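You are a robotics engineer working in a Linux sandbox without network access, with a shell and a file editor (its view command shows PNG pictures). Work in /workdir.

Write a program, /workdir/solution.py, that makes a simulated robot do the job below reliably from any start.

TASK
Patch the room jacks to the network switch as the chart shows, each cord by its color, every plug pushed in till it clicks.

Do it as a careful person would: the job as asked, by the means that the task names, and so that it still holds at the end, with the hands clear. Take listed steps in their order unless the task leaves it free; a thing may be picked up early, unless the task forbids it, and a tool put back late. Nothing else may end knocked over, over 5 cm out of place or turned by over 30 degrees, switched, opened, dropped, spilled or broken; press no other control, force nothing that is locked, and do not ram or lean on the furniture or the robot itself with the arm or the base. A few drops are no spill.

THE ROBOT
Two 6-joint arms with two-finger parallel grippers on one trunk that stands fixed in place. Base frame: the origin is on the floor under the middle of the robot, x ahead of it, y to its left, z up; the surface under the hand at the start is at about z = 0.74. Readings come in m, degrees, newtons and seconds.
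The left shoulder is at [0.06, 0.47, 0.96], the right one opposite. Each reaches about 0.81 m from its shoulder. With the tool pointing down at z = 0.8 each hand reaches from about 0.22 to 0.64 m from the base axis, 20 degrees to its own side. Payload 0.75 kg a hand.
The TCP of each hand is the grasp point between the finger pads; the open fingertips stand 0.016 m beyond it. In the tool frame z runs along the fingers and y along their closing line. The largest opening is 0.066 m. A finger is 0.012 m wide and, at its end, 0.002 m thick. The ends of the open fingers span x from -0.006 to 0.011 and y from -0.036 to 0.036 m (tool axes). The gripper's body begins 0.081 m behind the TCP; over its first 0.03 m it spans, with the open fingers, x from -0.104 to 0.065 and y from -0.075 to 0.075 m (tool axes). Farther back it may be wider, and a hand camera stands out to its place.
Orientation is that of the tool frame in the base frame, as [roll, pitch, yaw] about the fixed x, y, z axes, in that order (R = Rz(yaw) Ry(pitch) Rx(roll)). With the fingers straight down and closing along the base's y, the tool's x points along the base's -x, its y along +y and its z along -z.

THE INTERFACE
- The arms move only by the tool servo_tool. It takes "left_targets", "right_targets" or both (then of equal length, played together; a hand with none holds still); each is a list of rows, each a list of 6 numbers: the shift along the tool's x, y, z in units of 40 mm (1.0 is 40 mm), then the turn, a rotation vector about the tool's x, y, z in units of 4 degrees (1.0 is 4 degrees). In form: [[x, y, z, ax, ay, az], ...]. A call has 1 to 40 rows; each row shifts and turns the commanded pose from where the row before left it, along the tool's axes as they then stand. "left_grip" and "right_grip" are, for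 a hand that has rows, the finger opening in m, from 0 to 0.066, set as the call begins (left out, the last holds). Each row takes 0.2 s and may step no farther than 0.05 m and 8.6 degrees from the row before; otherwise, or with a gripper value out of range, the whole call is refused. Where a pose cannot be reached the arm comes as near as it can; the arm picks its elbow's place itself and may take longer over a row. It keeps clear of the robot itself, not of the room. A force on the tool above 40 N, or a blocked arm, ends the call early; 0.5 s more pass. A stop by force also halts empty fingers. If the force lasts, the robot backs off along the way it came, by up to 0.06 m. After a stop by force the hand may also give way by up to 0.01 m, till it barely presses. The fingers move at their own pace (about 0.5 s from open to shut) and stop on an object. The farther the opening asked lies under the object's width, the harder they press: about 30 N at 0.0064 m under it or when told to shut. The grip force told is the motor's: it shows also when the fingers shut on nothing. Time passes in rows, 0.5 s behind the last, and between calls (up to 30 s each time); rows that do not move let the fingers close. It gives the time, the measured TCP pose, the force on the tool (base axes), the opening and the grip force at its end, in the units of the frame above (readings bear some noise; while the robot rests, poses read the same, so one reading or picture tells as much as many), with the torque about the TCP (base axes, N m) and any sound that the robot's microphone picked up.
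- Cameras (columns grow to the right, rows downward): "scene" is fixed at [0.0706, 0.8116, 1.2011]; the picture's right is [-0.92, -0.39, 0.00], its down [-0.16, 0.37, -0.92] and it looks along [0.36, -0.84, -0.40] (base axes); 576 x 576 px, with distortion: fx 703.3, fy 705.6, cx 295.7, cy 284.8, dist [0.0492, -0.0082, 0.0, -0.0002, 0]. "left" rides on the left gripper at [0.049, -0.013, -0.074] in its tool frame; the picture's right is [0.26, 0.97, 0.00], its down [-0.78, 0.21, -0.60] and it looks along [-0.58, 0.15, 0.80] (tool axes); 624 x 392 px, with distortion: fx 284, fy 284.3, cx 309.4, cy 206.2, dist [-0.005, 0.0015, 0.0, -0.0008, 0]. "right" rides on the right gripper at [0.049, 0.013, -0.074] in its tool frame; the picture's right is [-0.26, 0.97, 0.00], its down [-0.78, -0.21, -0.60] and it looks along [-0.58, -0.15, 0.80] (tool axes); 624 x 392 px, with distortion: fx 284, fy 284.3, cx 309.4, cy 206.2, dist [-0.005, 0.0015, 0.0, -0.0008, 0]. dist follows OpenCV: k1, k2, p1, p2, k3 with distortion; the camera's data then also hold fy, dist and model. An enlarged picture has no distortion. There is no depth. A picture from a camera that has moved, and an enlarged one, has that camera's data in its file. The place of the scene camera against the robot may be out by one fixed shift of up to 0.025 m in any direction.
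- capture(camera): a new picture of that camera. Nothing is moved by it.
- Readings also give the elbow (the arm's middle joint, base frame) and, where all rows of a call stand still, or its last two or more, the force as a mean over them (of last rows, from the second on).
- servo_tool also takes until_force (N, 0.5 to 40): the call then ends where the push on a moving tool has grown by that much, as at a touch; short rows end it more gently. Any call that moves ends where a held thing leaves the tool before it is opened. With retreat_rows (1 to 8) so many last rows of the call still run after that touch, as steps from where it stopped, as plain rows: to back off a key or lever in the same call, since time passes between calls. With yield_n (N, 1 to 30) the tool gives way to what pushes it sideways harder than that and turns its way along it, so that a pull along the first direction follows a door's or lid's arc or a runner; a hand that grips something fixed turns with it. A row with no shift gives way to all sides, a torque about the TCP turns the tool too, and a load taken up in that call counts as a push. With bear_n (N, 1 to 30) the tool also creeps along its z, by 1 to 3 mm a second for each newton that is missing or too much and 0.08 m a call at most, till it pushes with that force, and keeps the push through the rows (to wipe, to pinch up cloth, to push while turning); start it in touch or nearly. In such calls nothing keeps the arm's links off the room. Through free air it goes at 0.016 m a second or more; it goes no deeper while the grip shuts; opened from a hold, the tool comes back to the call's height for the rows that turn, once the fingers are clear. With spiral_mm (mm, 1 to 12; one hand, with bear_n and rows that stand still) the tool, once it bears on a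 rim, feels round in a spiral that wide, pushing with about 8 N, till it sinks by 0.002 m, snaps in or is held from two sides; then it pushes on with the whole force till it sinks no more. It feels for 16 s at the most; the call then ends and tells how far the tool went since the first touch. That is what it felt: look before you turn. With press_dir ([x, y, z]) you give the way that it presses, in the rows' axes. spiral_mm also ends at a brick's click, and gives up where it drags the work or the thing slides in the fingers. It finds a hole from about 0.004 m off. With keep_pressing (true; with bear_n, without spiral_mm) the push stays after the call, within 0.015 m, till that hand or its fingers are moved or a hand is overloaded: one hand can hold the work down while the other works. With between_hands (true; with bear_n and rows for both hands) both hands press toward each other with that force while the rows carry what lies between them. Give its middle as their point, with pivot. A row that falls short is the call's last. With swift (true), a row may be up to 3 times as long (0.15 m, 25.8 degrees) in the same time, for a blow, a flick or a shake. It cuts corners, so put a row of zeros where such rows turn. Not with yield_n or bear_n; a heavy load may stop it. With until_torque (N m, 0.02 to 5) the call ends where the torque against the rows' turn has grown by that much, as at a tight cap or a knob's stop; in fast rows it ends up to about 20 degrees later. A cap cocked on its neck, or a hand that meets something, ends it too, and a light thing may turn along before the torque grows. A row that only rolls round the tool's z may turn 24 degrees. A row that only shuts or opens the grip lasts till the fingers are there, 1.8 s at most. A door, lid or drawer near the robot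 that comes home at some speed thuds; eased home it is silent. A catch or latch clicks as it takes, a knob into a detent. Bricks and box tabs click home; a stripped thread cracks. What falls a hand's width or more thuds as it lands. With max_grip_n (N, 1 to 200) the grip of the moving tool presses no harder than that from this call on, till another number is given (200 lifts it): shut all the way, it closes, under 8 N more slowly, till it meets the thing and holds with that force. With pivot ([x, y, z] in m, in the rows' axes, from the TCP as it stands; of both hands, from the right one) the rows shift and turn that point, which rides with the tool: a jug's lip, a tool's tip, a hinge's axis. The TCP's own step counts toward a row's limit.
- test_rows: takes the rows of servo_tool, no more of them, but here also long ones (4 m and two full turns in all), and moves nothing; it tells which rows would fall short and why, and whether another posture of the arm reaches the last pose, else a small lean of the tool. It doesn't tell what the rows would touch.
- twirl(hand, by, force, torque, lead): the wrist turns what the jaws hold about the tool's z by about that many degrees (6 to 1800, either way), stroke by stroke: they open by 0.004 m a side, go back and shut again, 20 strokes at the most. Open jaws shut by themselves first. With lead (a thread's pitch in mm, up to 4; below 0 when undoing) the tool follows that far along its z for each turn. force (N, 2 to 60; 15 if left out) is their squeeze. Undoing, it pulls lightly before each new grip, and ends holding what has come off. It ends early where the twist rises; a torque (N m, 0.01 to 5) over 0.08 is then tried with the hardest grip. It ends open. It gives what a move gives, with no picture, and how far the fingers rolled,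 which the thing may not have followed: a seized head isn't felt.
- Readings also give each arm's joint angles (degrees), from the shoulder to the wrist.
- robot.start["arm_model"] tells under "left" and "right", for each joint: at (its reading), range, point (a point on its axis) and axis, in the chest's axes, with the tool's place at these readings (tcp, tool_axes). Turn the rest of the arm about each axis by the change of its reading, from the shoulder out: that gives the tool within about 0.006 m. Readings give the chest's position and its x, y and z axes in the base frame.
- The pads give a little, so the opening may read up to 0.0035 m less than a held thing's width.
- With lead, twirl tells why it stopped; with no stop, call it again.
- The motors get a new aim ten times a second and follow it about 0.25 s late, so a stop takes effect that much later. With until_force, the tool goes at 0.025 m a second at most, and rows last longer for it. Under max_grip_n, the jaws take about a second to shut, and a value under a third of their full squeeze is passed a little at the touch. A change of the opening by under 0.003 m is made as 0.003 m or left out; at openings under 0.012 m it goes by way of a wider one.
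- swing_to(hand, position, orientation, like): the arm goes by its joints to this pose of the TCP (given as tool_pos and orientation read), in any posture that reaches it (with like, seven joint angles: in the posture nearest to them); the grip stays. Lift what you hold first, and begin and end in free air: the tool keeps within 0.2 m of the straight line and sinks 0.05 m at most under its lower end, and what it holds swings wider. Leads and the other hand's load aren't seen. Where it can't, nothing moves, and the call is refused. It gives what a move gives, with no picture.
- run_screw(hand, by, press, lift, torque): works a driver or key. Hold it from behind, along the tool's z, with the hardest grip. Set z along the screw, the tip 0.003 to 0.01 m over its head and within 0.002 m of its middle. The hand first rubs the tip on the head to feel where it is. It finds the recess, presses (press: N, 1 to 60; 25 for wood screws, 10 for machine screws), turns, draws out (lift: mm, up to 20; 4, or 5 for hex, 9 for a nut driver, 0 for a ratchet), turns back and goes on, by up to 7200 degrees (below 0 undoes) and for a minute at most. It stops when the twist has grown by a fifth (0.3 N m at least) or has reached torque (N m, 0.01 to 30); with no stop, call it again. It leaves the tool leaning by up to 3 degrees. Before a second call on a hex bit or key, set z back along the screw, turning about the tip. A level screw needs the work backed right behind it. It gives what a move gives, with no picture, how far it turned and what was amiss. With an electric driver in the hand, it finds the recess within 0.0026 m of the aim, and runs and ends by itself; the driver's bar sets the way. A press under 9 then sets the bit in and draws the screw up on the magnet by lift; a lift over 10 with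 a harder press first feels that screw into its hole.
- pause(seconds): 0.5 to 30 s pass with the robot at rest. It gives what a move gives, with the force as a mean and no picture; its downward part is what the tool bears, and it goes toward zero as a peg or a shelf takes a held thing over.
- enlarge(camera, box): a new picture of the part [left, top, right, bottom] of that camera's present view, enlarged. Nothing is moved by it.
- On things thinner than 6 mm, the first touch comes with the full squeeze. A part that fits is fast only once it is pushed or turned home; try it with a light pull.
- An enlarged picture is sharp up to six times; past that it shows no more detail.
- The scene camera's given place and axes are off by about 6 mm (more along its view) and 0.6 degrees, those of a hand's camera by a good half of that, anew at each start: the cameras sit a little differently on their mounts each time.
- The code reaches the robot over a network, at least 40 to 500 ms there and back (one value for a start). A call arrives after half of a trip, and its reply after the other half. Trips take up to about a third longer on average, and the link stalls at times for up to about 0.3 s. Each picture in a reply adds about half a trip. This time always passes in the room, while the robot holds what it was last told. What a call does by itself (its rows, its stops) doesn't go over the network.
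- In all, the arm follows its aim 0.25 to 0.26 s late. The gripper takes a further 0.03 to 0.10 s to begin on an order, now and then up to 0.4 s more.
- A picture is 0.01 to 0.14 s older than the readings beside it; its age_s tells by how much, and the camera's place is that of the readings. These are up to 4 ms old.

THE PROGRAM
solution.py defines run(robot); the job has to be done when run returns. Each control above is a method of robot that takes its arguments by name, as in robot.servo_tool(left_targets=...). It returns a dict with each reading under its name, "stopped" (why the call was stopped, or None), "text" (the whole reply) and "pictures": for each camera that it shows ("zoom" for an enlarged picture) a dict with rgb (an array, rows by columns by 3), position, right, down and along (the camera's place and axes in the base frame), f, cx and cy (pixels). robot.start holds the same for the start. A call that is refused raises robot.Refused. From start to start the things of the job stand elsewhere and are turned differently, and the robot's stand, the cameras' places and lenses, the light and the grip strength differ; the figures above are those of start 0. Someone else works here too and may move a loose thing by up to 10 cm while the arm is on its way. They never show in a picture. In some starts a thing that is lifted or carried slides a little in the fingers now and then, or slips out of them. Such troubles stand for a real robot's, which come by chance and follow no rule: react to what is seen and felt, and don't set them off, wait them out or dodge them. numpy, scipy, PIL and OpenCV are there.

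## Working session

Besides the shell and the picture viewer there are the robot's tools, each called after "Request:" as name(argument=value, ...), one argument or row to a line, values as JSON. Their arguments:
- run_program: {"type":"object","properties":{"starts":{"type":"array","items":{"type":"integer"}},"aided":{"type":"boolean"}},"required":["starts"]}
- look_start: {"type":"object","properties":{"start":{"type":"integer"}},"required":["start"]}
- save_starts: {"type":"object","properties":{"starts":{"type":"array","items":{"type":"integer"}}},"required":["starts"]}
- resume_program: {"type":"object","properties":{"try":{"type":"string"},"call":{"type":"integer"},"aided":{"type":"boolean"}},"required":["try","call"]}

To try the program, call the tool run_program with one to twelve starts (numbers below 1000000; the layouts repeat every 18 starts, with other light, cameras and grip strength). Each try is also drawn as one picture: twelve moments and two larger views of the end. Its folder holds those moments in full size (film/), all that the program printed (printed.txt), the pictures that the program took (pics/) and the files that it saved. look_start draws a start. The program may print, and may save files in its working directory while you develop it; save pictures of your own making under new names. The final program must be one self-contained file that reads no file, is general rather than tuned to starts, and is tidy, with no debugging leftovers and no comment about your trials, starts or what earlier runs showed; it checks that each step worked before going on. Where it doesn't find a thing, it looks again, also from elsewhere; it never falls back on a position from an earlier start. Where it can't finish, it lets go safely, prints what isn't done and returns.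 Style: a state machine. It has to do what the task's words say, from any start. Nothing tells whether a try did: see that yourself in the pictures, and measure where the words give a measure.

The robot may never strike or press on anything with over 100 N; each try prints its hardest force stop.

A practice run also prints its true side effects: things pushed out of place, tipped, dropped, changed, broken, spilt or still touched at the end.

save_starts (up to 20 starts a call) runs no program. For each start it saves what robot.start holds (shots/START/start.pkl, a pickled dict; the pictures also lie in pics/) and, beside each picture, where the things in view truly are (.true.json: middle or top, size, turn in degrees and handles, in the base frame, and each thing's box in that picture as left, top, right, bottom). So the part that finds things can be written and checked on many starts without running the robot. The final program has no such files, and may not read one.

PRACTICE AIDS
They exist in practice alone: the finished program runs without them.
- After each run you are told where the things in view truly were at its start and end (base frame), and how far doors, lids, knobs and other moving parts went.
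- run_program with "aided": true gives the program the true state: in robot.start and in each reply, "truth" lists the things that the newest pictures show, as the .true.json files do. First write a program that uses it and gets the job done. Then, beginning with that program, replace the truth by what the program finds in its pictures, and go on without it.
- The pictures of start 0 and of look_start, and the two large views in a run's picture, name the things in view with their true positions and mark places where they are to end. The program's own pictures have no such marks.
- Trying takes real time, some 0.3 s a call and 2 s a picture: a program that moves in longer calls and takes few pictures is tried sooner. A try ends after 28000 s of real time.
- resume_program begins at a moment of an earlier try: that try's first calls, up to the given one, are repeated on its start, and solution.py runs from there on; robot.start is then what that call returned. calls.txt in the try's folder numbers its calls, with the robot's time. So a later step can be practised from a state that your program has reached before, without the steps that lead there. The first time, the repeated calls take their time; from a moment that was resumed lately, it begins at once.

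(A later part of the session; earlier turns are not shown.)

```bash
cd /workdir && sed -n 431,830p src/20_view.py
```

```text
    hidden |= np.linalg.norm(ray[..., 1:], axis=2) < radius - 0.2 * MM
    return [part[~hidden.any(1)] for part in outline]


def plug_outlines(eye, spacing):
    """The visible outlines of the boot and of the nose."""
    nose = box_outline(eye, NOSE, NOSE_ROUNDING, spacing)
    return (unhidden(eye, box_outline(eye, BOOT, BOOT_ROUNDING, spacing)),
            unhidden(eye, [part[nose[0][:, 0] > 1 * MM] for part in nose]))


def plug_by_colour(colour):
    def outline(view, pose):
        boot, nose = plug_outlines(view.eye(pose), 1.0 * MM)
        return [Edges(*boot, -view.likeness(colour), "step", 0.05), Edges(*nose, -view.likeness("grey"), "step", 0.05)]
    return outline


def plug_by_contrast(masked):
    def outline(view, pose):
        eye = view.eye(pose)
        boot, nose = plug_outlines(eye, 0.8 * MM)
        parts = [boot, unhidden(eye, cone_outline(eye, 1.0 * MM)), unhidden(eye, corner_outline(eye, BOOT, BOOT_ROUNDING)), nose]
        edges = [Edges(*part, view.tone, "any", 0.1, masked) for part in parts]
        if view.focal * MM > 6 * np.linalg.norm(eye) and eye[2] > BOOT[1, 2]:
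            edges.append(Edges(*unhidden(eye, contact_outline()), view.tone[..., 2], "step", 0.1, masked))
        return edges
    return outline


def rate_plug(view, colour, pose, shifts):
    """How well a plug explains the picture (up to 1) at the pose, moved by each of the shifts (tool axes)."""
    eye = view.eye(pose)
    boot, nose = plug_outlines(eye, 3.5 * MM)
    in_boot = grid([-20, -14, -8, -3], [-4.5, 0, 4.5], [-3, 5]) * MM
    in_nose = grid([2, 5, 8, 11], [-4, 0, 4], [-2, 4]) * MM
    in_cone = grid([-34, -31, -28, -25], [-1, 1], [1]) * MM
    off_boot, off_nose = boot[0] + 2.2 * MM * boot[2], nose[0] + 2.2 * MM * nose[2]
    parts = ((in_boot[~behind_box(eye, in_boot, NOSE)], colour, 0.4),
             (in_nose[~behind_box(eye, in_nose, BOOT)], "grey", 0.45),
             (in_cone, colour, 0.15),
             (off_boot[~behind_box(eye, off_boot, CONE)], colour, -0.45),
             (off_nose, colour, -0.1), (off_nose, "grey", -0.15))
    rating = np.zeros(len(shifts))
    for points, name, weight in parts:
        if len(points):
            pixels = view.project(apply(pose, points) + shifts[:, None])
            clear = sample(view.clear, pixels)
            rating += weight * (sample(view.likeness(name), pixels) * clear).sum(1) / np.maximum(clear.sum(1), 0.55 * len(points))
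    return rating


def shift_onto_plug(view, colour, pose, wide):
    """The pose, shifted by up to that much to where a plug explains the picture best, and its rating."""
    shifts = grid(*[np.linspace(-wide, wide, 9)] * 3)
    rating = rate_plug(view, colour, pose, shifts)
    best = (rating - np.linalg.norm(shifts, axis=1)).argmax()
    return shifted(pose, shifts[best]), rating[best]


def turned(plug, roll=0.0, pitch=0.0, yaw=0.0):
    """A plug's pose, turned about the middle of its boot."""
    return plug @ frame(BOOT.mean(0), roll, pitch, yaw) @ frame(-BOOT.mean(0))


def levelled(plug):
    """A plug's pose with the boot where it is, but neither rolled nor pitched."""
    return frame(apply(plug, BOOT.mean(0)), yaw=heading(plug)) @ frame(-BOOT.mean(0))


def match_plug(view, colour, level, angles, wide, depths):
    """Tries a level plug (tool frame) turned by each of the angles, and shifted across and along the line of sight.
    Gives the best pose for each, as (rating, pose), the best first."""
    sight = unit(apply(level, BOOT.mean(0)) - view.mount[:3, 3])
    across, steps = unit(np.cross(sight, view.mount[:3, 0])), np.arange(-wide, wide + 0.1 * MM, 2 * MM)
    shifts, found = grid(steps, steps, depths) @ [across, np.cross(sight, across), sight], []
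    for pose in (turned(level, *each) for each in angles):
        rating = rate_plug(view, colour, pose, shifts)
        found.append((rating.max(), shifted(pose, shifts[rating.argmax()])))
    return sorted(found, key=lambda match: -match[0])


def fit_plug(view, starts, deviations, masked=True):
    """The best fit of a plug (tool frame) from several start poses, and the share of its outline that fits."""
    best = (starts[0], 0.0)
    for start in starts:
        pose, share, count = fit_pose([view], plug_by_contrast(masked), start, deviations, (1.2, 0.7, 0.4, 0.25, 0.25), starts[0])
        best = max(best, (pose, share * min(1.0, count / 40)), key=lambda fit: fit[1])
        if best[1] > 0.8:
            break
    return best


def contact_contrast(view, pose):
    """How strongly the contacts' stripes show on the top of the nose; None if that isn't in sight."""
    across = np.linspace(-4, 4, 49) * MM
    points = grid(np.linspace(9.6, 12.2, 5) * MM, across, [NOSE[1, 2]])
    eye, pixels = view.eye(pose), view.project(apply(pose, points))
    hidden = behind_box(eye, points, BOOT) | (sample(view.clear, pixels) < 0.5)
    stripe = np.linalg.norm(pixels[6] - pixels[0])
    if eye[2] < 0.3 * np.linalg.norm(eye) or stripe < 3.5 or hidden.mean() > 0.6:
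        return None
    tone = sample(view.tone[..., 2], pixels).reshape(5, -1)
    window = np.hanning(len(across)) * ~hidden.reshape(5, -1)
    mean = (tone * window).sum() / window.sum()
    waves = np.exp(2j * np.pi * across / (CONTACT_Y[1] - CONTACT_Y[0]))
    return 2 * abs(((tone - mean) * window * waves).sum(1)).sum() / window.sum() / mean


def shows_contacts(view, pose):
    """Whether a close view of a plug's nose clearly has the contacts on top."""
    return (contact_contrast(view, pose) or 0) > 2.5 * LEAST_CONTACT_CONTRAST


def right_way_round(view, pose):
    """The outline of a plug is the same upside down; its contacts tell which way it lies."""
    flipped = pose @ frame(roll=180)
    top, bottom = contact_contrast(view, pose), contact_contrast(view, flipped)
    return flipped if (top is not None and top < LEAST_CONTACT_CONTRAST) or (bottom or 0) > LEAST_CONTACT_CONTRAST else pose


def refit_plug(view, colour, pose, pitch=7.0):
    """The Sighting of a plug whose pose is roughly known, and its pitch to within so many degrees."""
    deviations = spread(5, (8, pitch, 12))
    rough, _, _ = fit_pose([view], plug_by_colour(colour), pose, deviations, (3, 2, 1))
    fit, share = fit_plug(view, [rough, pose] + [rough @ frame((x * MM, 0, 0)) for x in (-2, 2)], deviations)
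    return Sighting(fit, share, rate_plug(view, colour, fit, np.zeros((1, 3)))[0])


def find_plug(view, tool, colour, pose, wide):
    """The Sighting of a plug near the pose, which may also be rolled, propped up or hanging on other cords."""
    plain = refit_plug(view, colour, shift_onto_plug(view, colour, pose, wide)[0])
    found = [plain]
    if plain.share < 0.8 or plain.rating < 0.7:
        angles = grid((0, 30, 60), (-25, 0, 20, 40, 60), (-24, -12, 0, 12, 24))
        for _, start in match_plug(view, colour, inverse(tool) @ levelled(tool @ plain.pose), angles, 10 * MM, np.arange(-45, 16, 15) * MM)[:5]:
            found += [refit_plug(view, colour, start @ frame(roll=roll)) for roll in (0, 90)]
    best = max(found, key=lambda each: each.share + each.rating - (each is not plain) * (0.05 + max(0, 0.75 - each.share)))
    return best._replace(pose=right_way_round(view, best.pose))


def fit_held_plug(view, pose, roll=0):
    """The plug may have slid between the pads, or swivelled about them. Its pose leaves out the quarter turns of its roll."""
    pivot, rolled = frame(apply(inverse(pose), BETWEEN_TIPS) * [1, 0, 1]), frame(roll=roll)
    changes = sorted(itertools.product((0, -2, 2), (0, -2, 2), (0, -7, 7, -15, 15)), key=lambda c: abs(c[0]) + abs(c[1]) + abs(c[2]) / 4)
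    starts = [pose @ pivot @ frame((x * MM, 0, z * MM), pitch=pitch) @ inverse(pivot) @ rolled for x, z, pitch in changes]
    fit, share = fit_plug(view, starts, spread((3, 3, 0.7), (2, 2, 8)) if roll == 90 else spread((3, 0.7, 3), (2, 8, 2)), masked=False)
    return fit @ inverse(rolled), share


def nose_edges(view, pose):
    """The outline of a nose that is seen from the front, and the crease between its front and its top."""
    tip, side, top = NOSE[1] - 0.3 * NOSE_ROUNDING
    crease = straight_edges([((tip, -side, top), (tip, side, top), (0, 0, 1))], 0.8 * MM)
    return [Edges(*part, view.tone, "any", 0.1) for part in (box_outline(view.eye(pose), NOSE, NOSE_ROUNDING, 0.8 * MM), crease)]


def find_nose(view, colour, pose, wide):
    """The Sighting of a plug that points at the camera from near the pose, while fingers may hide most of its boot."""
    points, _, outward = box_outline(view.eye(pose), NOSE, NOSE_ROUNDING, 3 * MM)
    at_base = points[:, 0] < 1 * MM
    collar = points[at_base] + 1.1 * MM * outward[at_base]
    parts = ((points - 1.1 * MM * outward, "grey", 0.6), (collar, colour, 0.4), (points + 1.1 * MM * outward, "grey", -0.3))
    sight = unit(view.eye(pose) - NOSE.mean(0))
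    across, steps = unit(np.cross(sight, (0, 0, 1))), np.arange(-wide, wide + 0.1 * MM, 0.8 * MM)
    shifts = grid(steps, steps, np.linspace(-wide, wide, 5)) @ [across, np.cross(sight, across), sight]
    rating = sum(weight * sample(view.likeness(name), view.project(apply(pose, places + shifts[:, None]))).mean(1)
                 for places, name, weight in parts)
    best = (rating - np.linalg.norm(shifts, axis=1)).argmax()
    fit, share, _ = fit_pose([view], nose_edges, pose @ frame(shifts[best]), spread(5, (1.5, 3, 3)), (1.5, 1.0, 0.6, 0.3, 0.25))
    return Sighting(fit, share, rating[best])


def bare_nose(view, panel, jack, colour):
    """The length of nose that shows between a plug's boot and its jack; None if the plug isn't in sight there."""
    step, own = 0.25 * MM, view.of_colour(colour)
    pixels = view.project(apply(panel, grid(np.arange(-16 * MM, 0, step), JACK_Y[jack] + np.array([-3, 0, 3]) * MM, [NOSE[1, 2]])))
    coloured = np.median(sample(view.likeness(colour), pixels).reshape(-1, 3), axis=1)
    if sample(own.clear, pixels).mean() < 0.9 or coloured[:12].mean() < 0.6:
        return None
    return step * np.argmax(coloured[::-1] > 0.5)


def boot_places(view, tool, colour, middle, half_size):
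    """Places on the table, within the given rectangle, where the colour lies thicker than a cord."""
    xs, ys = (np.arange(m - h, m + h, MM) for m, h in zip(middle, half_size))
    points = grid(xs, ys, [TABLE_Z + BOOT[1, 2]]).reshape(len(xs), len(ys), 3)
    seen = sample(view.likeness(colour) * view.clear, view.project(apply(inverse(tool), points)))
    thick = cv2.GaussianBlur(seen, (0, 0), 4.5)
    peaks = np.argwhere((thick == cv2.dilate(thick, np.ones((13, 13), np.uint8))) & (thick > 0.5))
    places = []
    for index in sorted(map(tuple, peaks), key=lambda at: -thick[at]):
        if all(np.linalg.norm(points[index] - other) > 7 * MM for other in places):
            places.append(points[index])
    return places


# ---------------------------------------------------------------- cords

def match_cord(view, colour, pose, wide):
    """The pose of a place on a cord, moved aside and turned onto the cord that shows there, and its rating (up to 1)."""
    strips = grid([-5, -1.3, 0, 1.3, 5], np.linspace(-11, 11, 12), [-4])[:, [1, 0, 2]].reshape(5, -1, 3) * MM
    changes = grid(np.arange(-wide, wide + 0.1 * MM, 0.5 * MM), np.arange(-30, 31, 6))
    poses = [pose @ frame((0, aside, 0), yaw=yaw) for aside, yaw in changes]
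    pixels = view.project(np.array([apply(each, strips) for each in poses]))
    clear = sample(view.clear, pixels)
    shares = (sample(view.likeness(colour), pixels) * clear).sum(2) / np.maximum(clear.sum(2), 7)
    rating = shares @ [-0.5, 0.33, 0.34, 0.33, -0.5]
    best = (rating - abs(changes) @ [8, 0.001]).argmax()
    return poses[best], rating[best]


class TopView:
    """The cords on the table before the panel, put together from several views. Places are given in the base frame."""

    CELL, STRIDE = 1.5 * MM, 6 * MM
    # A cord's turns from stride to stride; the sharp ones show where a loop stands upright.
    TURNS = np.append(0, np.outer((1, -1), (3, 8, 16, 24, 70, 110, 145)))
    AXES = np.arange(-0.33, 0.012, CELL), np.arange(-0.48, 0.48, CELL)

    def __init__(self, panel):
        self.panel, self.origin = panel, panel @ frame((self.AXES[0][0], self.AXES[1][0], 0))
        self.places = apply(panel, grid(*self.AXES, [TABLE_Z + CORD_RADIUS - JACK_Z])).reshape(len(self.AXES[0]), -1, 3)
        self.colours = np.zeros((*self.places.shape[:2], len(COLOURS)), np.float32)
        self.steepness = np.zeros(self.places.shape[:2], np.float32)
        self.eyes = []

    def add(self, view, tool):
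        """Each place is taken from the view that looks down on it most steeply."""
        eye, pixels = apply(tool, view.mount[:3, 3]), view.project(apply(inverse(tool), self.places))
        steepness = unit(eye - self.places)[..., 2] * (sample(view.clear, pixels) > 0.99)
        better = steepness > 1.1 * self.steepness
        self.colours[better] = np.stack([sample(view.likeness(colour), pixels) for colour in COLOURS], -1)[better]
        self.steepness[better] = steepness[better]
        self.eyes.append(eye)

    def at(self, image, points):
        return sample(image, apply(inverse(self.origin), points)[..., 1::-1] / self.CELL)

    def clutter(self, points, but=None):
        """The share of the points (last axis but one) that have a cord or a plug under them, but of the given colour."""
        return (self.at(self.colours, points) * [colour != but for colour in COLOURS]).max(-1).mean(-1)

    def follow(self, colour, starts, length, taken=np.zeros((0, 3))):
        """The way that a cord takes, under other things too, from one of the start poses on: points a stride apart.
        It only crosses itself and the points that are taken by its other end."""
        own = np.ascontiguousarray(self.colours[..., COLOURS.index(colour)])
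        covered = cv2.dilate(np.maximum(self.colours.sum(2) - own, self.steepness == 0), np.ones((3, 3), np.uint8))
        ways, angles = np.array([start[None, :3, 3] for start in starts]), np.array([heading(start) for start in starts])
        scores, lost, best = 0 * angles, 0 * angles, (0, ways[0])
        for _ in range(int(length / self.STRIDE)):
            before, turns = grid(np.arange(len(ways)), self.TURNS).T
            angles = angles[before] + turns
            ahead, aside = (np.column_stack([np.cos(a * DEG), np.sin(a * DEG), 0 * a]) for a in (angles, angles + 90))
            ends = ways[before, -1] + self.STRIDE * ahead
            passed = near(ends, ways[before, :-3], 6 * MM) | near(ends, taken, 6 * MM)
            ridge = self.at(own, ends) - np.minimum(*[self.at(own, ends + side * 9 * MM * aside) for side in (1, -1)])
            bare = (ridge > 0.25) & ~passed
            hidden = ~bare & (passed | (self.at(covered, ends) > 0.5) | (self.at(own, ends) > 0.5))
            scores = scores[before] + np.select([bare, passed, hidden], [0.5 + 0.5 * ridge, -0.3, 0.6], -0.4) - np.minimum(0.8 * (turns / 24) ** 2, 4)
            lost = np.select([bare, hidden], [0, lost[before] + 1], lost[before] + 4)
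            order = np.flatnonzero(lost <= 10)
            if not len(order):
                break
            order = order[np.argsort(-scores[order])]
            _, distinct = np.unique(np.column_stack([ends / (2 * MM), angles / 12])[order].round(), axis=0, return_index=True)
            order = order[np.sort(distinct)]
            keep = np.concatenate([order[lost[order] == count][:15 if count else 70] for count in range(11)])
            ways = np.concatenate([ways[before[keep]], ends[keep, None]], axis=1)
            angles, scores, lost = angles[keep], scores[keep], lost[keep]
            best = max([best, *zip(scores[lost == 0], ways[lost == 0])], key=lambda each: each[0])
        return best[1]

    def starts_at(self, plug):
        """Poses from which the cord of a plug may be seen to leave; that of a plugged one hangs above the table."""
        ends = [apply(plug, (CONE[0, 0], aside * MM, 0)) for aside in (0, -2.5, 2.5, -5, 5)]
        shown = [eye + (end - eye) * (LYING_Z - eye[2]) / (end[2] - eye[2]) for eye in self.eyes for end in ends]
        return [frame(place, yaw=heading(plug) + 180 + yaw) for place in shown for yaw in (0, -15, 15)]

    def tail(self, colour, plug, seated, length):
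        """Places where the cord lies bare behind a plug of the given pose, away from the seated plug at the other end
        of its length, if any: poses that point toward the plug, and how far along the cord they are."""
        taken = np.vstack([np.zeros((0, 3))] + [self.follow(colour, self.starts_at(pose), 0.45 * length) for pose in seated])
        way = self.follow(colour, self.starts_at(plug), 0.22, taken)[:25]
        bare = (self.at(self.colours, way)[:, COLOURS.index(colour)] > 0.35) & ~near(way, taken, 9 * MM)
        return [(pose_along(*way[k - 1:k + 2][::-1]), k * self.STRIDE) for k in range(2, len(way) - 1, 2) if bare[k - 1:k + 2].all()]

    def covers(self, colour, plug):
        """For each colour, the length over which it shows on the way of this plug's cord."""
        way = self.follow(colour, self.starts_at(plug), CORD_LENGTH)
        shown = self.at(self.colours, np.linspace(way, np.vstack([way[1:], way[-1:]]), 4, endpoint=False).reshape(-1, 3))
        return dict(zip(COLOURS, (shown > 0.6).sum(0) * self.STRIDE / 4))

    def far_end(self, colour, plug):
        """About where a plug of the cord lies, given the pose of its other plug or None, and the length of cord up to there.
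        A cord that hangs over the table's edge ends there. None if the cord can't be followed."""
        if plug is None:
            shown = self.places[(self.colours[..., COLOURS.index(colour)] > 0.7) & (abs(self.AXES[1]) < 0.35)]
            starts = [frame(place, yaw=yaw) for place in shown[::len(shown) // 12 + 1] for yaw in range(0, 360, 15)]
        else:
            starts = self.starts_at(plug)
        way = self.follow(colour, starts, CORD_LENGTH) if starts else np.zeros((0, 3))
        note("  far end", colour, len(way))  #D
        way = way[:np.argmax(np.append(apply(inverse(self.panel), way)[:, 0] < -TABLE_DEPTH - 10 * MM, True))]
        if len(way) * self.STRIDE < CORD_LENGTH * (0.15 if plug is None else 0.3):
            return None
        return pose_along(*way[-9:-6]) @ frame((-CONE[0, 0], 0, 0)), CORD_LENGTH if plug is None else (len(way) - 3) * self.STRIDE


def near(points, others, reach):
    return (np.linalg.norm(others - points[:, None], axis=2) < reach).any(1)


def pose_along(before, place, after):
    return frame((*place[:2], LYING_Z), yaw=np.arctan2(*(after - before)[1::-1]) / DEG)


# ---------------------------------------------------------------- chart

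# The plane behind the panel in which the chart is sought (panel frame), and the chart's layout in its own units.
CHART_AREA = np.array([[0.245, -0.42, -0.03], [0.245, 0.42, 0.2]])
CHART_LINE, CHART_ROW, CHART_CELLS, CHART_CELL_HEIGHT = 160, 36, ((-98, -6), (175, 258)), 27


def lettering(view, pixels):
    """The shape of the word at this grid of pixel places: its ink scaled to one size, and its width by its height.
    None if it isn't all in sight."""
    if sample(view.clear, pixels).min() < 0.99:
        return None
    tone = sample(view.tone[..., 0], pixels)
    ink = abs(tone - np.median(tone))
    ink /= np.percentile(ink, 98) + 1e-6
    _, _, stats, _ = cv2.connectedComponentsWithStats((ink > 0.55).astype(np.uint8))
    rows, columns = ink.shape
    letters = np.array([(x, y, x + w, y + h) for x, y, w, h, _ in stats[1:]
                        if 0.22 * rows < h < 0.99 * rows and x > 0 and x + w < columns])
    if not len(letters):
        return None
    (left, top), (right, bottom) = letters[:, :2].min(0), letters[:, 2:].max(0)
    shape = cv2.GaussianBlur(cv2.resize(ink[top:bottom, left:right], (48, 20), interpolation=cv2.INTER_AREA), (0, 0), 0.8)
    return unit((shape - shape.mean()).ravel()), (right - left) / (bottom - top)


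def jack_label(view, panel, jack):
    across, up = np.linspace(14.6, -14.6, 117) * MM + JACK_Y[jack], np.linspace(33, 13, 80) * MM
    return lettering(view, view.project(apply(panel, grid([0], across, up))).reshape(117, 80, 2).swapaxes(0, 1))


def level_lines(mask):
    """The long, thin and nearly level lines in a mask of 1 mm a pixel, each as its two ends."""
    thick = cv2.dilate(cv2.morphologyEx(mask, cv2.MORPH_OPEN, np.ones((13, 3), np.uint8)), np.ones((3, 3), np.uint8))
    count, labels, stats, _ = cv2.connectedComponentsWithStats(mask & ~thick)
    lines = []
    for label in range(1, count):
        if stats[label, 2] > max(70, 3 * stats[label, 3]):
            rows, columns = np.nonzero(labels == label)
            ends = np.array([columns.min(), columns.max()])
            lines.append(np.column_stack([ends, np.polyval(np.polyfit(columns, rows, 1), ends)]))
    return lines


def chart_cells(view, panel):
    """The lettering of the chart's cells that are in sight, by the colour of their line and its end (0 is the left one)."""
    def pixels_of(places):
        wall = CHART_AREA[1] - np.concatenate([0 * places[..., :1], places], -1) * MM
        return view.project(apply(panel, wall))

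    def whole(line):
        return sample(view.clear, pixels_of(line + [[-10, 0], [10, 0]])).min() > 0.99

    width, height = np.diff(CHART_AREA, axis=0)[0, 1:] / MM
    wall = pixels_of(np.stack(np.meshgrid(np.arange(width), np.arange(height)), -1))
    masks = [(sample(view.likeness(colour) * view.clear, wall) > 0.3).astype(np.uint8) for colour in COLOURS]
    for lines in map(np.array, itertools.product(*[filter(whole, level_lines(mask)) for mask in masks])):
        ranks = lines[:, 0, 1].argsort().argsort()
        ends = np.array([(x, rank * CHART_ROW) for rank in ranks for x in (0, CHART_LINE)], float)
        mapping, _ = cv2.findHomography(ends, lines.reshape(-1, 2))
        if mapping is None or abs(cv2.perspectiveTransform(ends[None], mapping) - lines.reshape(-1, 2)).max() > 5:
            continue
        cells = {}
        for (colour, rank), (end, span) in itertools.product(zip(COLOURS, ranks), enumerate(CHART_CELLS)):
            down = rank * CHART_ROW + np.arange(-CHART_CELL_HEIGHT / 2, CHART_CELL_HEIGHT / 2, 0.5)
            cell = np.stack(np.meshgrid(np.arange(*span, 0.5), down), -1)
            cells[colour, end] = lettering(view, pixels_of(cv2.perspectiveTransform(cell, mapping)))
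        return {key: word for key, word in cells.items() if word}
    return {}


def same_word(word, labels):
    """The key of the label that clearly reads like the word, or None."""
    ratings = sorted((word[0] @ shape - 0.5 * abs(np.log(word[1] / ratio)), key) for key, (shape, ratio) in labels.items())
    note("   word", [(round(float(r), 2), k) for r, k in ratings[-2:]])  #D
    return ratings[-1][1] if ratings[-1][0] > max(0.65, ratings[-2][0] + 0.12) else None
```

```bash
cd /workdir && sed -n 1,270p src/40_plan.py
```

```text
# ---------------------------------------------------------------- planning

# Sections of a finger (z, front x, back x, thickness) and the rest of the hand, in tool axes.
FINGER_SECTIONS = np.array([[-80, -20, 20, 42], [-45, -20, 20, 40], [-26, -16, 21, 33], [-18, -12, 18, 24],
                            [-7, -8, 15, 14], [16, 0, 10, 2.5]]) * MM
HAND_BODY = np.vstack([grid([-45, -10, 25], np.linspace(-80, 80, 5), [-81, -111]), grid([-104], [-25, 25], [-90, -111]),
                       grid([35, 65], [-35, 0, 35], [-62, -95]), grid([-25, 25], [-25, 25], [-140, -170, -200])]) * MM
TRUNK = (np.array([[-0.3, -0.7, 0], [0.168, 0.7, 0.842]]),
         np.array([[-0.3, 0.36, 0], [0.16, 0.7, 1.0]]), np.array([[-0.3, -0.7, 0], [0.16, -0.36, 1.0]]))
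NEAREST_X = 0.245
SAFE_Z = 0.88
HOVER = 60 * MM
CARRY_Z = JACK_Z + 27 * MM
STANDOFF = 35 * MM
LEAST_MARGIN = 2.0
EASY_REACH = 0.52
TAUT = 0.8
MEETING_Z = 0.89
MEETING_STANDOFF = 50 * MM

# What the closed fingers may read with the boot, the nose, the cone or the cord between them; a raised cord is wedged in above the tips.
ON_BOOT, ON_NOSE, ON_CONE, ON_CORD = (10.3 * MM, 14.6 * MM), (6 * MM, 13.5 * MM), (3.5 * MM, 14.6 * MM), (-1 * MM, 6.5 * MM)
BOOT_ON_SIDE = 12.4 * MM

# A plug's pose leaves out its roll. One that isn't sure has only been inferred from the run of so much of its cord.
Plug = namedtuple("Plug", "colour pose roll sure length", defaults=(0.0, True, CORD_LENGTH))
# tool and spot (what the fingers aim at) are poses in the plug's frame; held is the plug's pose in the tool frame.
# A grasp of the boot suits a plug with the given roll, give or take quarter turns.
Grasp = namedtuple("Grasp", "tool held opening widths cost roll spot", defaults=(0, np.eye(4)))
# A plan with a resting place lays the plug down there; one without takes it into the jack.
Plan = namedtuple("Plan", "arm plug jack grasp resting cost")
# The fingers come down so far back and aside of the spot, and draw it back by the retreat before they lift it.
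# With a parting height they come down shut, and open only at that height to part the cords that hang over the spot.
Way = namedtuple("Way", "back aside parting retreat")


def finger_skin():
    heights = np.concatenate([np.arange(16, -30, -4), np.arange(-34, -81, -9)]) * MM
    front, back, thickness = (np.interp(heights, FINGER_SECTIONS[:, 0], column) for column in FINGER_SECTIONS.T[1:])
    return np.vstack([np.column_stack([front + share * (back - front), thickness, heights]) for share in np.linspace(0, 1, 4)])


FINGER_SKIN = finger_skin()


def hand_points(opening):
    return np.vstack([finger_points(FINGER_SKIN, side, opening) for side in (1, -1)] + [HAND_BODY])


def fingertips_at(tool, place):
    """The tool pose, shifted so that the middle between the fingers' ends is at the place."""
    return shifted(tool, place - apply(tool, BETWEEN_TIPS))


def touching(tool, opening):
    """The tool pose (frame of a lying plug), raised or lowered till the hand touches the table."""
    return shifted(tool, (0, 0, BOOT[0, 2] - apply(tool, hand_points(opening))[:, 2].min()))


def boot_grasp(pitch, roll=0, turn=0, opening=22 * MM, skew=0):
    """A firm hold on the boot's flat sides. A hand that is rolled or skewed against the plug turns it as it shuts."""
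    middle = np.array([-10 * MM, 0, 0])
    level = touching(fingertips_at(leaning(middle, turn, pitch), middle), opening)
    tool = touching(frame(middle, roll, 0, skew) @ frame(-middle) @ level, opening)
    cost = abs(pitch - 24) / 8 + (roll / 14.5) ** 2 + turn / 60 + abs(22 - opening / MM) / 2
    return Grasp(tool, inverse(level), opening, ON_BOOT, cost, roll)


def cone_pinch(roll, turn):
    """A hold on the round cone, which stays as it lies however the hand leans aside."""
    tool = frame(roll=roll) @ leaning((0, 0, 0), turn)
    tool = fingertips_at(tool, np.array([-33 * MM, 0, 0]) + 5 * MM * tool[:3, 2])
    return Grasp(touching(tool, 16 * MM), inverse(touching(tool, 7.5 * MM)), 16 * MM, ON_CONE, 4.5 + abs(roll) / 10 + turn / 180)


def cord_pinch(roll, pitch, turn):
    """A hold on a cord that lies on the table, in the frame of the spot that is pinched."""
    tool = fingertips_at(frame(roll=roll) @ leaning((0, 0, 0), turn, pitch), (0, 0, 0))
    cost = 7 + (roll / 14) ** 2 + abs(pitch) / 20 + turn / 180
    return Grasp(touching(tool, 16 * MM), inverse(touching(tool, 4 * MM)), 16 * MM, ON_CORD, cost)


def mismatch(grasp, roll):
    """How badly a plug's roll suits the grasp; up to 1 the fingers turn it straight."""
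    return abs(wrap(4 * (roll - grasp.roll))) / 4 / 32 if grasp.widths == ON_BOOT else 0


PITCHES = (18, 25, 32, 38)
PLAIN_GRASPS = [boot_grasp(pitch) for pitch in PITCHES]
INSERTING_GRASPS = (PLAIN_GRASPS
                    + [boot_grasp(pitch, roll, 0, 20 * MM) for pitch in PITCHES for roll in (0, 8, -8, 16, -16, 22, -22, 28, -28, 36, -36)]
                    + [boot_grasp(pitch, 0, 0, (22 + abs(skew) / 3) * MM, skew) for pitch in PITCHES for skew in (12, -12, 24, -24)])
MOVING_GRASPS = ([boot_grasp(pitch, 0, turn) for pitch in (0, 18, 32) for turn in (0, 180)]
                 + [boot_grasp(pitch, roll, turn, 20 * MM) for pitch in (0, 18, 34) for roll in (13, -13, 26, -26) for turn in (0, 180)]
                 + [cone_pinch(roll, turn) for roll in (0, 15, -15, 24, -24, 32, -32, 40, -40) for turn in (0, 180)])
CORD_PINCHES = [cord_pinch(*angles) for angles in itertools.product((0, 16, -16), (0, 25, -20), (0, 180))]
# The other hand takes a plug by its nose from the front, with the camera over its top.
NOSE_HOLD = fingertips_at(frame(pitch=-90), (3.5 * MM, 0, 0))
NOSE_OPENING = 24 * MM


def backed_off(tool, length):
    return tool @ frame((0, 0, -length))


def jack_pose(panel, jack):
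    return panel @ frame((0, JACK_Y[jack], 0))


def plug_in(jack, depth, across=(0, 0)):
    """The pose of a plug whose tip is this deep in a jack of the given pose."""
    return jack @ frame((depth - NOSE[1, 0], *across))


def carrying_way(tool, held, end):
    """Tool poses that lift a held plug, carry it over what lies about and lower it at the end pose."""
    raised = [shifted(plug, (0, 0, CARRY_Z - plug[2, 3])) for plug in (levelled(tool @ held), end)]
    return [plug @ inverse(held) for plug in (*raised, end)]


def peephole(arm, tool):
    """A pose high up from which the camera looks down the way that the fingers take to the tool pose."""
    upright = leaning((0, 0, 0), facing(tool), 10)
    for share in (1.0, 0.6, 0.3, 0.0):
        turn = to_vector(inverse(upright) @ tool @ frame(pitch=20)) * [0, 0, 0, share, share, share]
        pose = upright @ from_vector(turn)
        eye, sight = apply(pose, arm.mount[:3, 3]), apply(pose @ frame(pitch=-20), (0, 0, 1))
        pose[:3, 3] = apply(tool, BETWEEN_TIPS) + sight * (SAFE_Z + eye[2] - TABLE_Z) / sight[2] - eye
        if arm.margin([pose]) > 4:
            break
    return pose


def displaced(spot, back, aside=0.0):
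    """A pose, moved back and aside over the table."""
    return shifted(spot, levelled(spot)[:3, :3] @ (-back, aside, min(back, 2.5 * MM)))


def lying(plug):
    """The pose of a plug, laid flat on the table."""
    level = levelled(plug)
    return shifted(level, (0, 0, LYING_Z - level[2, 3]))


def lies_flat(plug):
    return abs(pitch_of(plug)) < 1 and plug[2, 3] < LYING_Z + 1 * MM


def loose_plug(colour, seen):
    """A plug as it was seen. One that seems to lie nearly flat is taken to do so, and none reaches into the table."""
    rise, pitch = levelled(seen)[2, 3] - LYING_Z, pitch_of(seen)
    if abs(pitch) < 7 and rise < 9 * MM:
        return Plug(colour, lying(seen), roll_of(seen))
    rise = max(rise, (25 * abs(np.sin(pitch * DEG)) - 2.5) * MM)
    return Plug(colour, shifted(turned(lying(seen), pitch=pitch), (0, 0, rise)), roll_of(seen))


def cheapest(plans):
    return min((plan for plan in plans if plan), key=lambda plan: plan.cost, default=None)


class Table:
    """What lies before the panel, and the moves that this leaves room for."""

    def __init__(self, arms, calibration):
        self.arms, self.calibration = arms, calibration
        self.plugs, self.filled, self.tried, self.top = [], {}, [], None
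        # For each jack, where its plug lay last.
        self.places = {}

    @property
    def panel(self):
        return self.calibration.panel

    def others(self, plug):
        return [other for other in self.plugs if other is not plug]

    def at_jack(self, jack, depth):
        return plug_in(jack_pose(self.panel, jack), depth)

    def seated(self, colour):
        """The poses of the plugs of this colour that are in their jacks."""
        return [self.at_jack(jack, SEATED_DEPTH) for jack, each in self.filled.items() if each == colour]

    def unseen(self, colour):
        return 2 - len(self.seated(colour)) - sum(plug.colour == colour for plug in self.plugs)

    def inferred(self, colour):
        """The plugs of this colour that haven't been seen, as far as their cord leads to them."""
        known, found = self.seated(colour) + [plug.pose for plug in self.plugs if plug.colour == colour] or [None], []
        for _ in range(self.unseen(colour)):
            end = self.top.far_end(colour, found[-1].pose if found else known[-1])
            if end:
                found.append(Plug(colour, end[0], sure=False, length=end[1]))
        return found

    # ---- costs

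    def room(self, pose, grasp, filled):
        """How far the hand, and the plug that it draws out from the pose, stay from fixed things."""
        parts = [(hand_points(grasp.opening), (0, 12, 30, 60))]
        if grasp.widths != ON_CORD:
            parts.append((apply(grasp.held, grid(np.arange(-36, 13, 8), [-6, 6], [-6, 6]) * MM), (30, 45, 60)))
        points = [apply(backed_off(pose @ grasp.tool, length * MM), part) for part, lengths in parts for length in lengths]
        return self.clearance(np.vstack(points), filled)

    def clearance(self, points, filled):
        local = apply(inverse(self.panel), points)
        boxes = [box_of(ROOM_JACKS), box_of(SWITCH_JACKS), PLATE]
        boxes += [PLUG_BODY + [SEATED_DEPTH - NOSE[1, 0], JACK_Y[jack], 0] for jack in filled]
        return min(min(distance_to_box(local, box).min() for box in boxes),
                   min(distance_to_box(points, box).min() for box in TRUNK))

    def hindrance(self, plug, grasp, others, filled):
        """A cost for how awkward it is to take the plug so; None where it can't be done."""
        pose, askew = plug.pose, mismatch(grasp, plug.roll)
        room = self.room(pose, grasp, filled) if askew <= 1 and (plug.sure or grasp.widths == ON_CORD) else -1
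        if room < (-2 * MM if grasp.widths == ON_CONE else 1.5 * MM):
            return None
        tool = pose @ grasp.tool
        if apply(tool, HAND_BODY)[:, 2].min() < TABLE_Z + 8 * MM:
            return None
        fingers = apply(tool, hand_points(grasp.opening))
        tips = apply(tool, grid([0, 5, 10], [-1, 1], [16]) * [MM, grasp.opening / 2 + 1.2 * MM, MM])
        cost = grasp.cost + (3 + 3 * (abs(wrap(4 * plug.roll)) > 60)) * askew ** 2 + max(0, 6 - room / MM) + 2 * self.top.clutter(tips)
        for other in others:
            if distance(other.pose, tool) < 0.1:
                gaps = [min(distance_to_box(points, part).min() for part in (NOSE, BOOT, CONE))
                        for points in (apply(inverse(other.pose), fingers), apply(inverse(other.pose), tips) * [1, 1, 0])]
                cost += 0.6 * max(0, 1 - gaps[0] / MM) + 12 * ramp(gaps[1], 1.5 * MM, -1 * MM)
        return cost

    @staticmethod
    def strain(arm, tool, held, end):
        """A cost for how near its joints' ends the arm comes in a carry; None where it can't be done."""
        drawn = backed_off(tool, HOVER)
        way = [tool, drawn] + carrying_way(drawn, held, end)
        way.append(backed_off(way[-1], HOVER))
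        if arm.margin(way) < LEAST_MARGIN:
            return None
        track = arm.track(arm.joints_for(tool), way[1:], 60 * MM)
        turn = wrap(np.diff([facing(arm.forward(joints)) for joints in track])).sum()
        margin = joint_margin(track)
        if margin < LEAST_MARGIN or abs(turn) > 185:
            return None
        return max(0, 10 - margin) / 3 + 30 * max(0, np.linalg.norm(arm.wrist(tool)) - EASY_REACH)

    def tries(self, plug):
        """The plans that have been tried with a plug that lay there."""
        return [plan for plan in self.tried if plan.plug.colour == plug.colour and distance(plan.plug.pose, plug.pose) < 20 * MM]

    def doubt(self, arm, plug, grasp):
        """A cost for how much a grasp is like those that have been tried."""
        def alike(other):
            return np.linalg.norm(to_vector(inverse(other.tool) @ grasp.tool) / spread(15, 12)) < 1

        return sum((2 + 4 * alike(plan.grasp)) * (plan.arm is arm) + 4 * (plan.grasp.widths == grasp.widths) for plan in self.tries(plug))

    # ---- plans

    def pushers(self, jack, grasps):
        """The arms and grasps with which a plug can be pushed into the jack, as (cost, arm, grasp).
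        A stretched arm pushes badly."""
        found = []
        for arm, grasp in itertools.product(self.arms, grasps):
            tool = self.at_jack(jack, SEATED_DEPTH + 5 * MM) @ inverse(grasp.held)
            reserve, reach = arm.margin([tool]), np.linalg.norm(arm.wrist(tool))
            if reserve > LEAST_MARGIN:
```

```bash
cd /workdir && sed -n 271,530p src/40_plan.py; cat tmp/ed.py; cat dev/job.py | head -40
```

```text
                tries = sum(plan.jack == jack and plan.arm is arm and np.allclose(plan.grasp.held, grasp.held) for plan in self.tried)
                found.append((max(0, 10 - reserve) / 2 + 90 * max(0, reach - EASY_REACH) + tries, arm, grasp))
        return found

    def insertion(self, plug, others, jack, pushers):
        """The best plan to take a plug straight into its jack, or None."""
        options, best = [], None
        for cost, arm, grasp in pushers:
            tight = self.hindrance(plug, grasp, others, self.filled) if arm.margin([plug.pose @ grasp.tool]) > LEAST_MARGIN else None
            if tight is not None:
                overturned = abs(wrap(plug.roll - grasp.roll)) > 45
                options.append(Plan(arm, plug, jack, grasp, None, cost + tight + 3 * overturned + self.doubt(arm, plug, grasp)))
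        for plan in sorted(options, key=lambda plan: plan.cost):
            if best and plan.cost >= best.cost:
                break
            strain = self.strain(plan.arm, plug.pose @ plan.grasp.tool, plan.grasp.held, self.at_jack(jack, -STANDOFF))
            if strain is not None:
                best = cheapest([best, plan._replace(cost=plan.cost + strain)])
        return best

    def repush(self, jack, depth):
        """The plan to push home the plug that is so deep in the jack."""
        plug = Plug(self.filled[jack], self.at_jack(jack, depth))
        return cheapest(Plan(arm, plug, jack, grasp, None, cost + grasp.cost) for cost, arm, grasp in self.pushers(jack, PLAIN_GRASPS))

    def vanity(self, plug, jack, places):
        """A cost for each place, for how near it is to those where this jack's plug was laid in vain."""
        vain = [plan.resting for plan in self.tried if plan.jack == jack and plan.resting is not None
                and distance(plan.plug.pose, plug.pose) > 20 * MM]
        return sum((4 * ramp(np.linalg.norm(places - pose[:3, 3], axis=1), 0.12, 0.03) for pose in vain), 0 * places[:, 0])

    def resting_places(self, plug, jack):
        """Places on the table for a plug, as (cost, pose), the nearer and clearer ones first. It should lie clear of the panel
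        and not where it lay in vain before. A loose cord must be pulled, not pushed, and not trail over the table's edge."""
        local = grid(np.arange(0.045 - TABLE_DEPTH, -0.069, 0.015), np.arange(-0.28, 0.281, 0.02), [LYING_Z - JACK_Z])
        local = local[apply(self.panel, local)[:, 0] > NEAREST_X]
        places, loose = apply(self.panel, local), not self.seated(plug.colour)
        costs = (12 * np.linalg.norm(places - plug.pose[:3, 3], axis=1) + 80 * np.maximum(0, local[:, 0] + 0.115)
                 + 10 * np.linalg.norm(places - self.at_jack(jack, -0.1)[:3, 3], axis=1)
                 + 30 * loose * np.maximum(0, 0.03 - apply(inverse(plug.pose), places)[:, 0]) + self.vanity(plug, jack, places))
        footprint = np.vstack([grid(np.arange(-42, 19, 4), np.arange(-9, 10, 3), [0]), grid([-16, -12, -8, -4], [-15, -12, 12, 15], [0])]) * MM
        before, options = heading(plug.pose), []
        for yaw in before - np.copysign(1, before) * np.arange(-50 * (abs(before) < 60), abs(before) + 55, 25):
            clutter = self.top.clutter(places[:, None] + apply(frame(yaw=yaw), footprint))
            trail = 0.12 * np.cos(yaw * DEG) - local[:, 0]
            extra = 40 * clutter + (abs(yaw - before) / 50) ** 2 + (60 if loose else 20) * np.maximum(0, trail + 0.06 - TABLE_DEPTH)
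            options += [(cost, frame(place, yaw=yaw)) for cost, place in zip(costs + extra, places)]
        return sorted(options, key=lambda option: option[0])

    def slack(self, plug, grasp, resting):
        """Whether the cord is long enough for the resting place, without pulling at its other plug."""
        spot = resting @ inverse(grasp.held)
        return all(distance(spot, anchor) < 0.65 * (plug.length - distance(spot, resting)) for anchor in self.seated(plug.colour))

    def can_lay(self, arm, grasp, resting):
        """Whether the arm reaches the resting place, with the hand over the table and room to open it."""
        tool = resting @ inverse(grasp.held)
        return (apply(inverse(self.panel), tool[:3, 3])[0] > 20 * MM - TABLE_DEPTH and arm.margin([tool]) > 5
                and self.room(resting, grasp._replace(tool=inverse(grasp.held), opening=36 * MM), self.filled) > 4 * MM)

    def pull(self, plug, jack, holds):
        """The best plan to haul in a cord that hangs from its jack over the table's edge, or None:
        it is pulled along the panel till it is nearly taut."""
        options = []
        for anchor, (extra, arm, grasp) in itertools.product(self.seated(plug.colour), holds):
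            root, span = apply(lying(anchor), (CONE[0, 0], 0, 0)), TAUT * (plug.length - distance(grasp.spot, np.eye(4)))
            for yaw in np.outer((1, -1), np.arange(75, 131, 6)).ravel():
                spot = frame(root, yaw=heading(self.panel) + yaw) @ frame((span, 0, 0))
                x, y, _ = apply(inverse(self.panel), spot[:3, 3])
                resting = lying(spot @ inverse(grasp.spot))
                if x < -60 * MM and abs(y) < 0.3 and spot[0, 3] > NEAREST_X:
                    cost = extra - 25 * x + 10 * abs(y - JACK_Y[jack]) + self.vanity(plug, jack, resting[None, :3, 3]).sum()
                    options.append(Plan(arm, plug, jack, grasp, resting, cost))
        for plan in sorted(options, key=lambda plan: plan.cost):
            if (self.can_lay(plan.arm, plan.grasp, plan.resting)
                    and self.strain(plan.arm, plug.pose @ plan.grasp.tool, plan.grasp.held, plan.resting) is not None):
                return plan
        return None

    def relay(self, plug, jack, holds):
        """The best plan to lay a plug where it can be taken into its jack, or None.
        The holds are (cost, arm, grasp), the best first."""
        pushers, best, weighed = self.pushers(jack, PLAIN_GRASPS), None, 0
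        for cost, resting in self.resting_places(plug, jack) * bool(holds and pushers):
            if weighed == 60 or (best and cost + holds[0][0] + min(each[0] for each in pushers) + 1.5 > best.cost):
                break
            if not any(arm.margin([resting @ grasp.tool]) > 8 for _, arm, grasp in pushers):
                continue
            able = ((extra, arm, grasp) for extra, arm, grasp in holds if self.slack(plug, grasp, resting) and self.can_lay(arm, grasp, resting))
            for extra, arm, grasp in itertools.islice(able, 3):
                strain = self.strain(arm, plug.pose @ grasp.tool, grasp.held, resting)
                if strain is not None:
                    onward = self.insertion(Plug(plug.colour, resting, 90 * round(plug.roll / 90)), self.others(plug), jack, pushers)
                    best = cheapest([best, onward and Plan(arm, plug, jack, grasp, resting, cost + extra + strain + onward.cost)])
                    weighed += bool(onward)
                    break
        return best

    def tail_pinches(self, plug):
        """Grasps of the cord behind a plug, where no other cord lies near."""
        surroundings, grasps = grid(np.arange(-12, 13, 3), np.arange(-12, 13, 3), [0]) * MM, []
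        for pose, along in self.top.tail(plug.colour, plug.pose, self.seated(plug.colour), plug.length):
            spot = inverse(plug.pose) @ pose
            cost = (along / (25 * MM) + (along / (50 * MM)) ** 2 + 30 * self.top.clutter(apply(pose, surroundings), plug.colour)
                    + 8 * ramp(apply(inverse(self.panel), pose[:3, 3])[0] + TABLE_DEPTH, 40 * MM, 0))
            grasps += [pinch._replace(tool=spot @ pinch.tool, held=pinch.held @ inverse(pose) @ lying(plug.pose), cost=pinch.cost + cost, spot=spot)
                       for pinch in CORD_PINCHES]
        return grasps

    def holds(self, plug, others, grasps):
        """The best of these ways to take hold of a plug only to move it, as (cost, arm, grasp)."""
        holds = []
        for grasp in grasps:
            tight, tool = self.hindrance(plug, grasp, others, self.filled), plug.pose @ grasp.tool
            for arm in self.arms * (tight is not None):
                margin = arm.margin([tool, backed_off(tool, HOVER)])
                if margin > LEAST_MARGIN:
                    holds.append((tight + max(0, 10 - margin) / 3 + self.doubt(arm, plug, grasp), arm, grasp))
        return sorted(holds, key=lambda hold: hold[0])[:14]

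    def remedy(self, plug, jack):
        """The best plan for a plug that can't well be taken into its jack as it lies, or None."""
        holds = self.holds(plug, self.others(plug), MOVING_GRASPS + self.tail_pinches(plug))
        if plug.sure:
            return self.relay(plug, jack, holds)
        hanging = apply(inverse(self.panel), plug.pose[:3, 3])[0] < 50 * MM - TABLE_DEPTH
        first, second = (self.pull, self.relay) if hanging else (self.relay, self.pull)
        return first(plug, jack, holds) or second(plug, jack, holds)

    def meeting(self, plan, helper, held):
        """The best pose, not far from the way to the jack, in which to hold a plug out to the other hand, and the
        way (1 or -1) that this hand can roll half round there. None if there is none."""
        arm, behind, options = plan.arm, frame((-70 * MM, 0, 0)), []
        here, end = arm.pose @ held, self.at_jack(plan.jack, -STANDOFF)
        for x, y, yaw, rise in grid(np.arange(NEAREST_X + 0.02, self.panel[0, 3] - 0.09, 0.03), np.arange(-0.3, 0.31, 0.05), (65, 90, 110), (25, 40)):
            pose = frame((x, y, MEETING_Z), 0, -rise, helper.side * yaw)
            margin = min(arm.margin([pose @ inverse(held)]),
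                         helper.margin([pose @ NOSE_HOLD, pose @ frame(roll=180) @ backed_off(NOSE_HOLD, MEETING_STANDOFF)]))
            if margin > 2 * LEAST_MARGIN:
                cost = (10 * distance(pose @ behind, here @ behind) + 5 * distance(pose @ behind, end @ behind) + max(0, 16 - margin) / 3
                        + 30 * max(0, np.linalg.norm(helper.wrist(pose @ NOSE_HOLD)) - EASY_REACH)
                        + sum(60 * max(0, distance(pose @ behind, anchor @ behind) - 0.18) for anchor in self.seated(plan.plug.colour)))
                options.append((cost, pose))
        for cost, pose in sorted(options, key=lambda option: option[0]):
            way = min((1, -1), key=lambda way: abs(helper.joints_for(pose @ frame(roll=90 * way) @ NOSE_HOLD)[5]))
            tools = [pose @ inverse(held)] + [pose @ frame(roll=roll * way) @ NOSE_HOLD for roll in (0, 90, 180)]
            if (self.clearance(np.vstack([apply(tool, HAND_BODY) for tool in tools]), self.filled) > 20 * MM
                    and self.strain(arm, tools[0], held, end) is not None):
                note("  meeting", rpy(pose), way, round(cost, 1), (arm.joints_for(tools[0]) / DEG).round(), (helper.joints_for(tools[1]) / DEG).round())  #D
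                return pose, way
        return None

    def way_in(self, plan, view, spot):
        """The Way to the spot that is to be gripped, from a peephole view of it; None if cords are in the way everywhere.
        Cords that lie across the spot are passed from behind, and plugged ones that hang along it are parted."""
        arm, grasp, tool = plan.arm, plan.grasp, inverse(plan.grasp.spot) @ plan.grasp.tool
        cords, foreign = view.cords(COLOURS), view.cords(set(COLOURS) - {plan.plug.colour})
        along, heights = np.linspace(-2, 12, 8) * MM, np.array([16, 4]) * MM
        parting = (BOOT[1, 2] + 1.5 * MM - apply(tool, BETWEEN_TIPS)[2]) / -tool[2, 2]
        ends = grid(along, np.outer([-1, 1], grasp.opening / 2 + np.array([0, 2.5]) * MM).ravel(), heights)
        gap = grid(along, np.linspace(-0.5, 0.5, 9) * grasp.opening, heights)
        shut = grid(along, np.linspace(-4, 4, 5) * MM, TIP_FRONT[2] - parting - np.arange(0, 37, 12) * MM)

        def share(image, pose, points):
            return sample(image, view.project(apply(inverse(arm.pose) @ pose, points))).mean()

        def free_to(back, aside):
            pose = displaced(spot, back, aside)
            return (self.room(pose, grasp._replace(tool=tool), self.filled) > 3 * MM
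                    and arm.margin([pose @ tool, backed_off(pose @ tool, HOVER)]) > LEAST_MARGIN)

        def in_the_way(way):
            landed = displaced(spot, way.back, way.aside) @ tool
            if way.parting:
                return 2 * share(foreign, landed, shut) + 0.3 * share(foreign, landed, shut * [1, 2, 1])
            return share(cords, landed, ends) + 3 * share(foreign, landed, gap)

        tries, ways = len(self.tries(plan.plug)), []
        farthest = 0 if grasp.widths == ON_CORD else 60 * MM + apply(tool, BETWEEN_TIPS)[0]
        may_part = tries > 2 or any(colour != plan.plug.colour for colour in self.filled.values())
        for aside in np.arange(-28, 29, 4) * MM if may_part else [0]:
            backs = [0] * (not aside) + list(itertools.takewhile(lambda back: free_to(back, aside), np.arange(0 if aside else 6, 43, 6) * MM))
            ways += [Way(back, aside, height, backs[-1]) for back in backs if back <= farthest
                     for height in [0] * (not aside) + [parting] * may_part]
        way = min(ways, key=lambda way: in_the_way(way) + 2.5 * way.back + 0.04 * (way.back > 0) + 4 * abs(way.aside) + 0.1 * (way.parting > 0))
        covered = share(foreign, spot, grid(np.arange(-24, 15, 2), [-4, 4], [6]) * MM) > 0.04
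        note("  way in", (np.array(way) / MM).round(), round(float(in_the_way(way)), 2), "plain", round(float(min(in_the_way(w) for w in ways if not w.parting)), 2), covered)  #D
        snap("way", view, [(apply(inverse(arm.pose) @ displaced(spot, way.back, way.aside) @ tool, shut if way.parting else ends), (255, 255, 255))])  #D
        if in_the_way(way) > 0.12 + 0.1 * max(0, tries - 4):
            return None
        return way if covered or way.back or way.parting or grasp.widths == ON_CORD else way._replace(retreat=0)

    def shadow(self, plug, jack):
        """How much harder the other plugs are to take once this jack is filled."""
        def cost(other, filled):
            costs = [self.hindrance(other, grasp, self.others(other), filled) for grasp in INSERTING_GRASPS[::3] + MOVING_GRASPS
                     if max(arm.margin([other.pose @ grasp.tool]) for arm in self.arms) > LEAST_MARGIN]
            return min([each for each in costs if each is not None], default=60)

        beneath = [other for other in self.others(plug) if distance(other.pose, self.at_jack(jack, 0)) < 0.14]
        return sum(cost(other, [*self.filled, jack]) - cost(other, self.filled) for other in beneath)

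    def pairs(self, colour, jacks):
        """The loose plugs of a colour, each with the jack that leaves the cord uncrossed.
        That only shows while the cord lies as it was found; later each plug is told by its place."""
        plugs, known = [plug for plug in self.plugs if plug.colour == colour], all(jack in self.places for jack in jacks)

        def misfit(plug, jack):
            side = next((apply(inverse(plug.pose), other.pose[:3, 3])[1] for other in plugs if other is not plug), heading(plug.pose))
            return distance(plug.pose, self.places[jack]) if known else side if jack == min(jacks) else -side

        pairs = min((list(zip(plugs, order)) for order in itertools.permutations(jacks)), key=lambda pairs: sum(misfit(*pair) for pair in pairs))
        self.places.update((jack, plug.pose) for plug, jack in pairs)
        return pairs

    def burdened(self):
        """The colours of the cords on which another loose cord lies, to be dragged along with them."""
        covers = {plug.colour: self.top.covers(plug.colour, plug.pose) for plug in self.plugs}
        note("  covers", {c: (np.array(list(v.values())) / MM).round().tolist() for c, v in covers.items()})  #D
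        return {lower for lower, upper in itertools.permutations(covers, 2)
                if not self.seated(upper) and covers[lower][upper] > covers[upper][lower] + 4 * MM}

    def before_panel(self, plug):
        return -apply(inverse(self.panel), plug.pose[:3, 3])[0]

    def delay(self, plug, jack, jacks, burdened):
        """How well this step can wait. Plugs near the panel go before plugged cords hang over them, and upper cords before
        lower ones. A cord's first plug is the one that turns away from the second as it turns to the panel, unless
        that would push the second over the table's edge."""
        delay = 60 * self.before_panel(plug) + self.shadow(plug, jack)
        if self.tried and self.tried[-1].jack == jack and not self.tries(plug):
            delay -= 15
        if len(jacks) == 1:
            return delay + (25 if burdened else -8 * (self.before_panel(plug) < 0.14))
        at_edge = any(self.before_panel(other) > TABLE_DEPTH - 72 * MM for other in self.plugs if other.colour == plug.colour)
        return delay + 4 * burdened + 20 * (jack != (max(jacks) if (heading(plug.pose) > 0) != at_edge else min(jacks)))

    def next_plan(self, chart):
        """The step to take next, or None if no plug can be reached."""
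        steps, best, burdened = [], None, self.burdened()
        for colour, ends in chart.items():
            jacks = [jack for jack in ends if jack not in self.filled]
            steps += [(self.delay(plug, jack, jacks, colour in burdened), plug, jack) for plug, jack in self.pairs(colour, jacks)]
        for delay, plug, jack in sorted(steps, key=lambda step: step[0]):
            if best and delay >= best.cost:
                break
            plan = self.insertion(plug, self.others(plug), jack, self.pushers(jack, INSERTING_GRASPS))
            if not plan or plan.cost > 12:
                relay = self.remedy(plug, jack)
                plan = cheapest([plan, relay and relay._replace(cost=relay.cost + 3)])
            weight = 0.13 if self.before_panel(plug) < 60 * MM else 0.33
            best = cheapest([best, plan and plan._replace(cost=delay + weight * max(0, plan.cost - 8))])
            note("   option", plug.colour, rpy(inverse(self.panel) @ plug.pose)[[0, 1, 5]], jack, round(delay, 1), plan and (round(plan.cost, 1), plan.resting is not None))  #D
        return best
class Ed:
    def __init__(s,name): s.p='/workdir/src/'+{'g':'10_geometry','v':'20_view','a':'30_arm','p':'40_plan','j':'50_job'}[name]+'.py'; s.s=open(s.p).read()
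    def rep(s,a,b,all=False):
        assert a in s.s,a
        assert all or s.s.count(a)==1,('many',a)
        s.s=s.s.replace(a,b); return s
    def between(s,a,b,new):
        i=s.s.index(a); j=s.s.index(b,i); s.s=s.s[:i]+new+s.s[j:]; return s
    def save(s): open(s.p,'w').write(s.s)
run = logged_run
```

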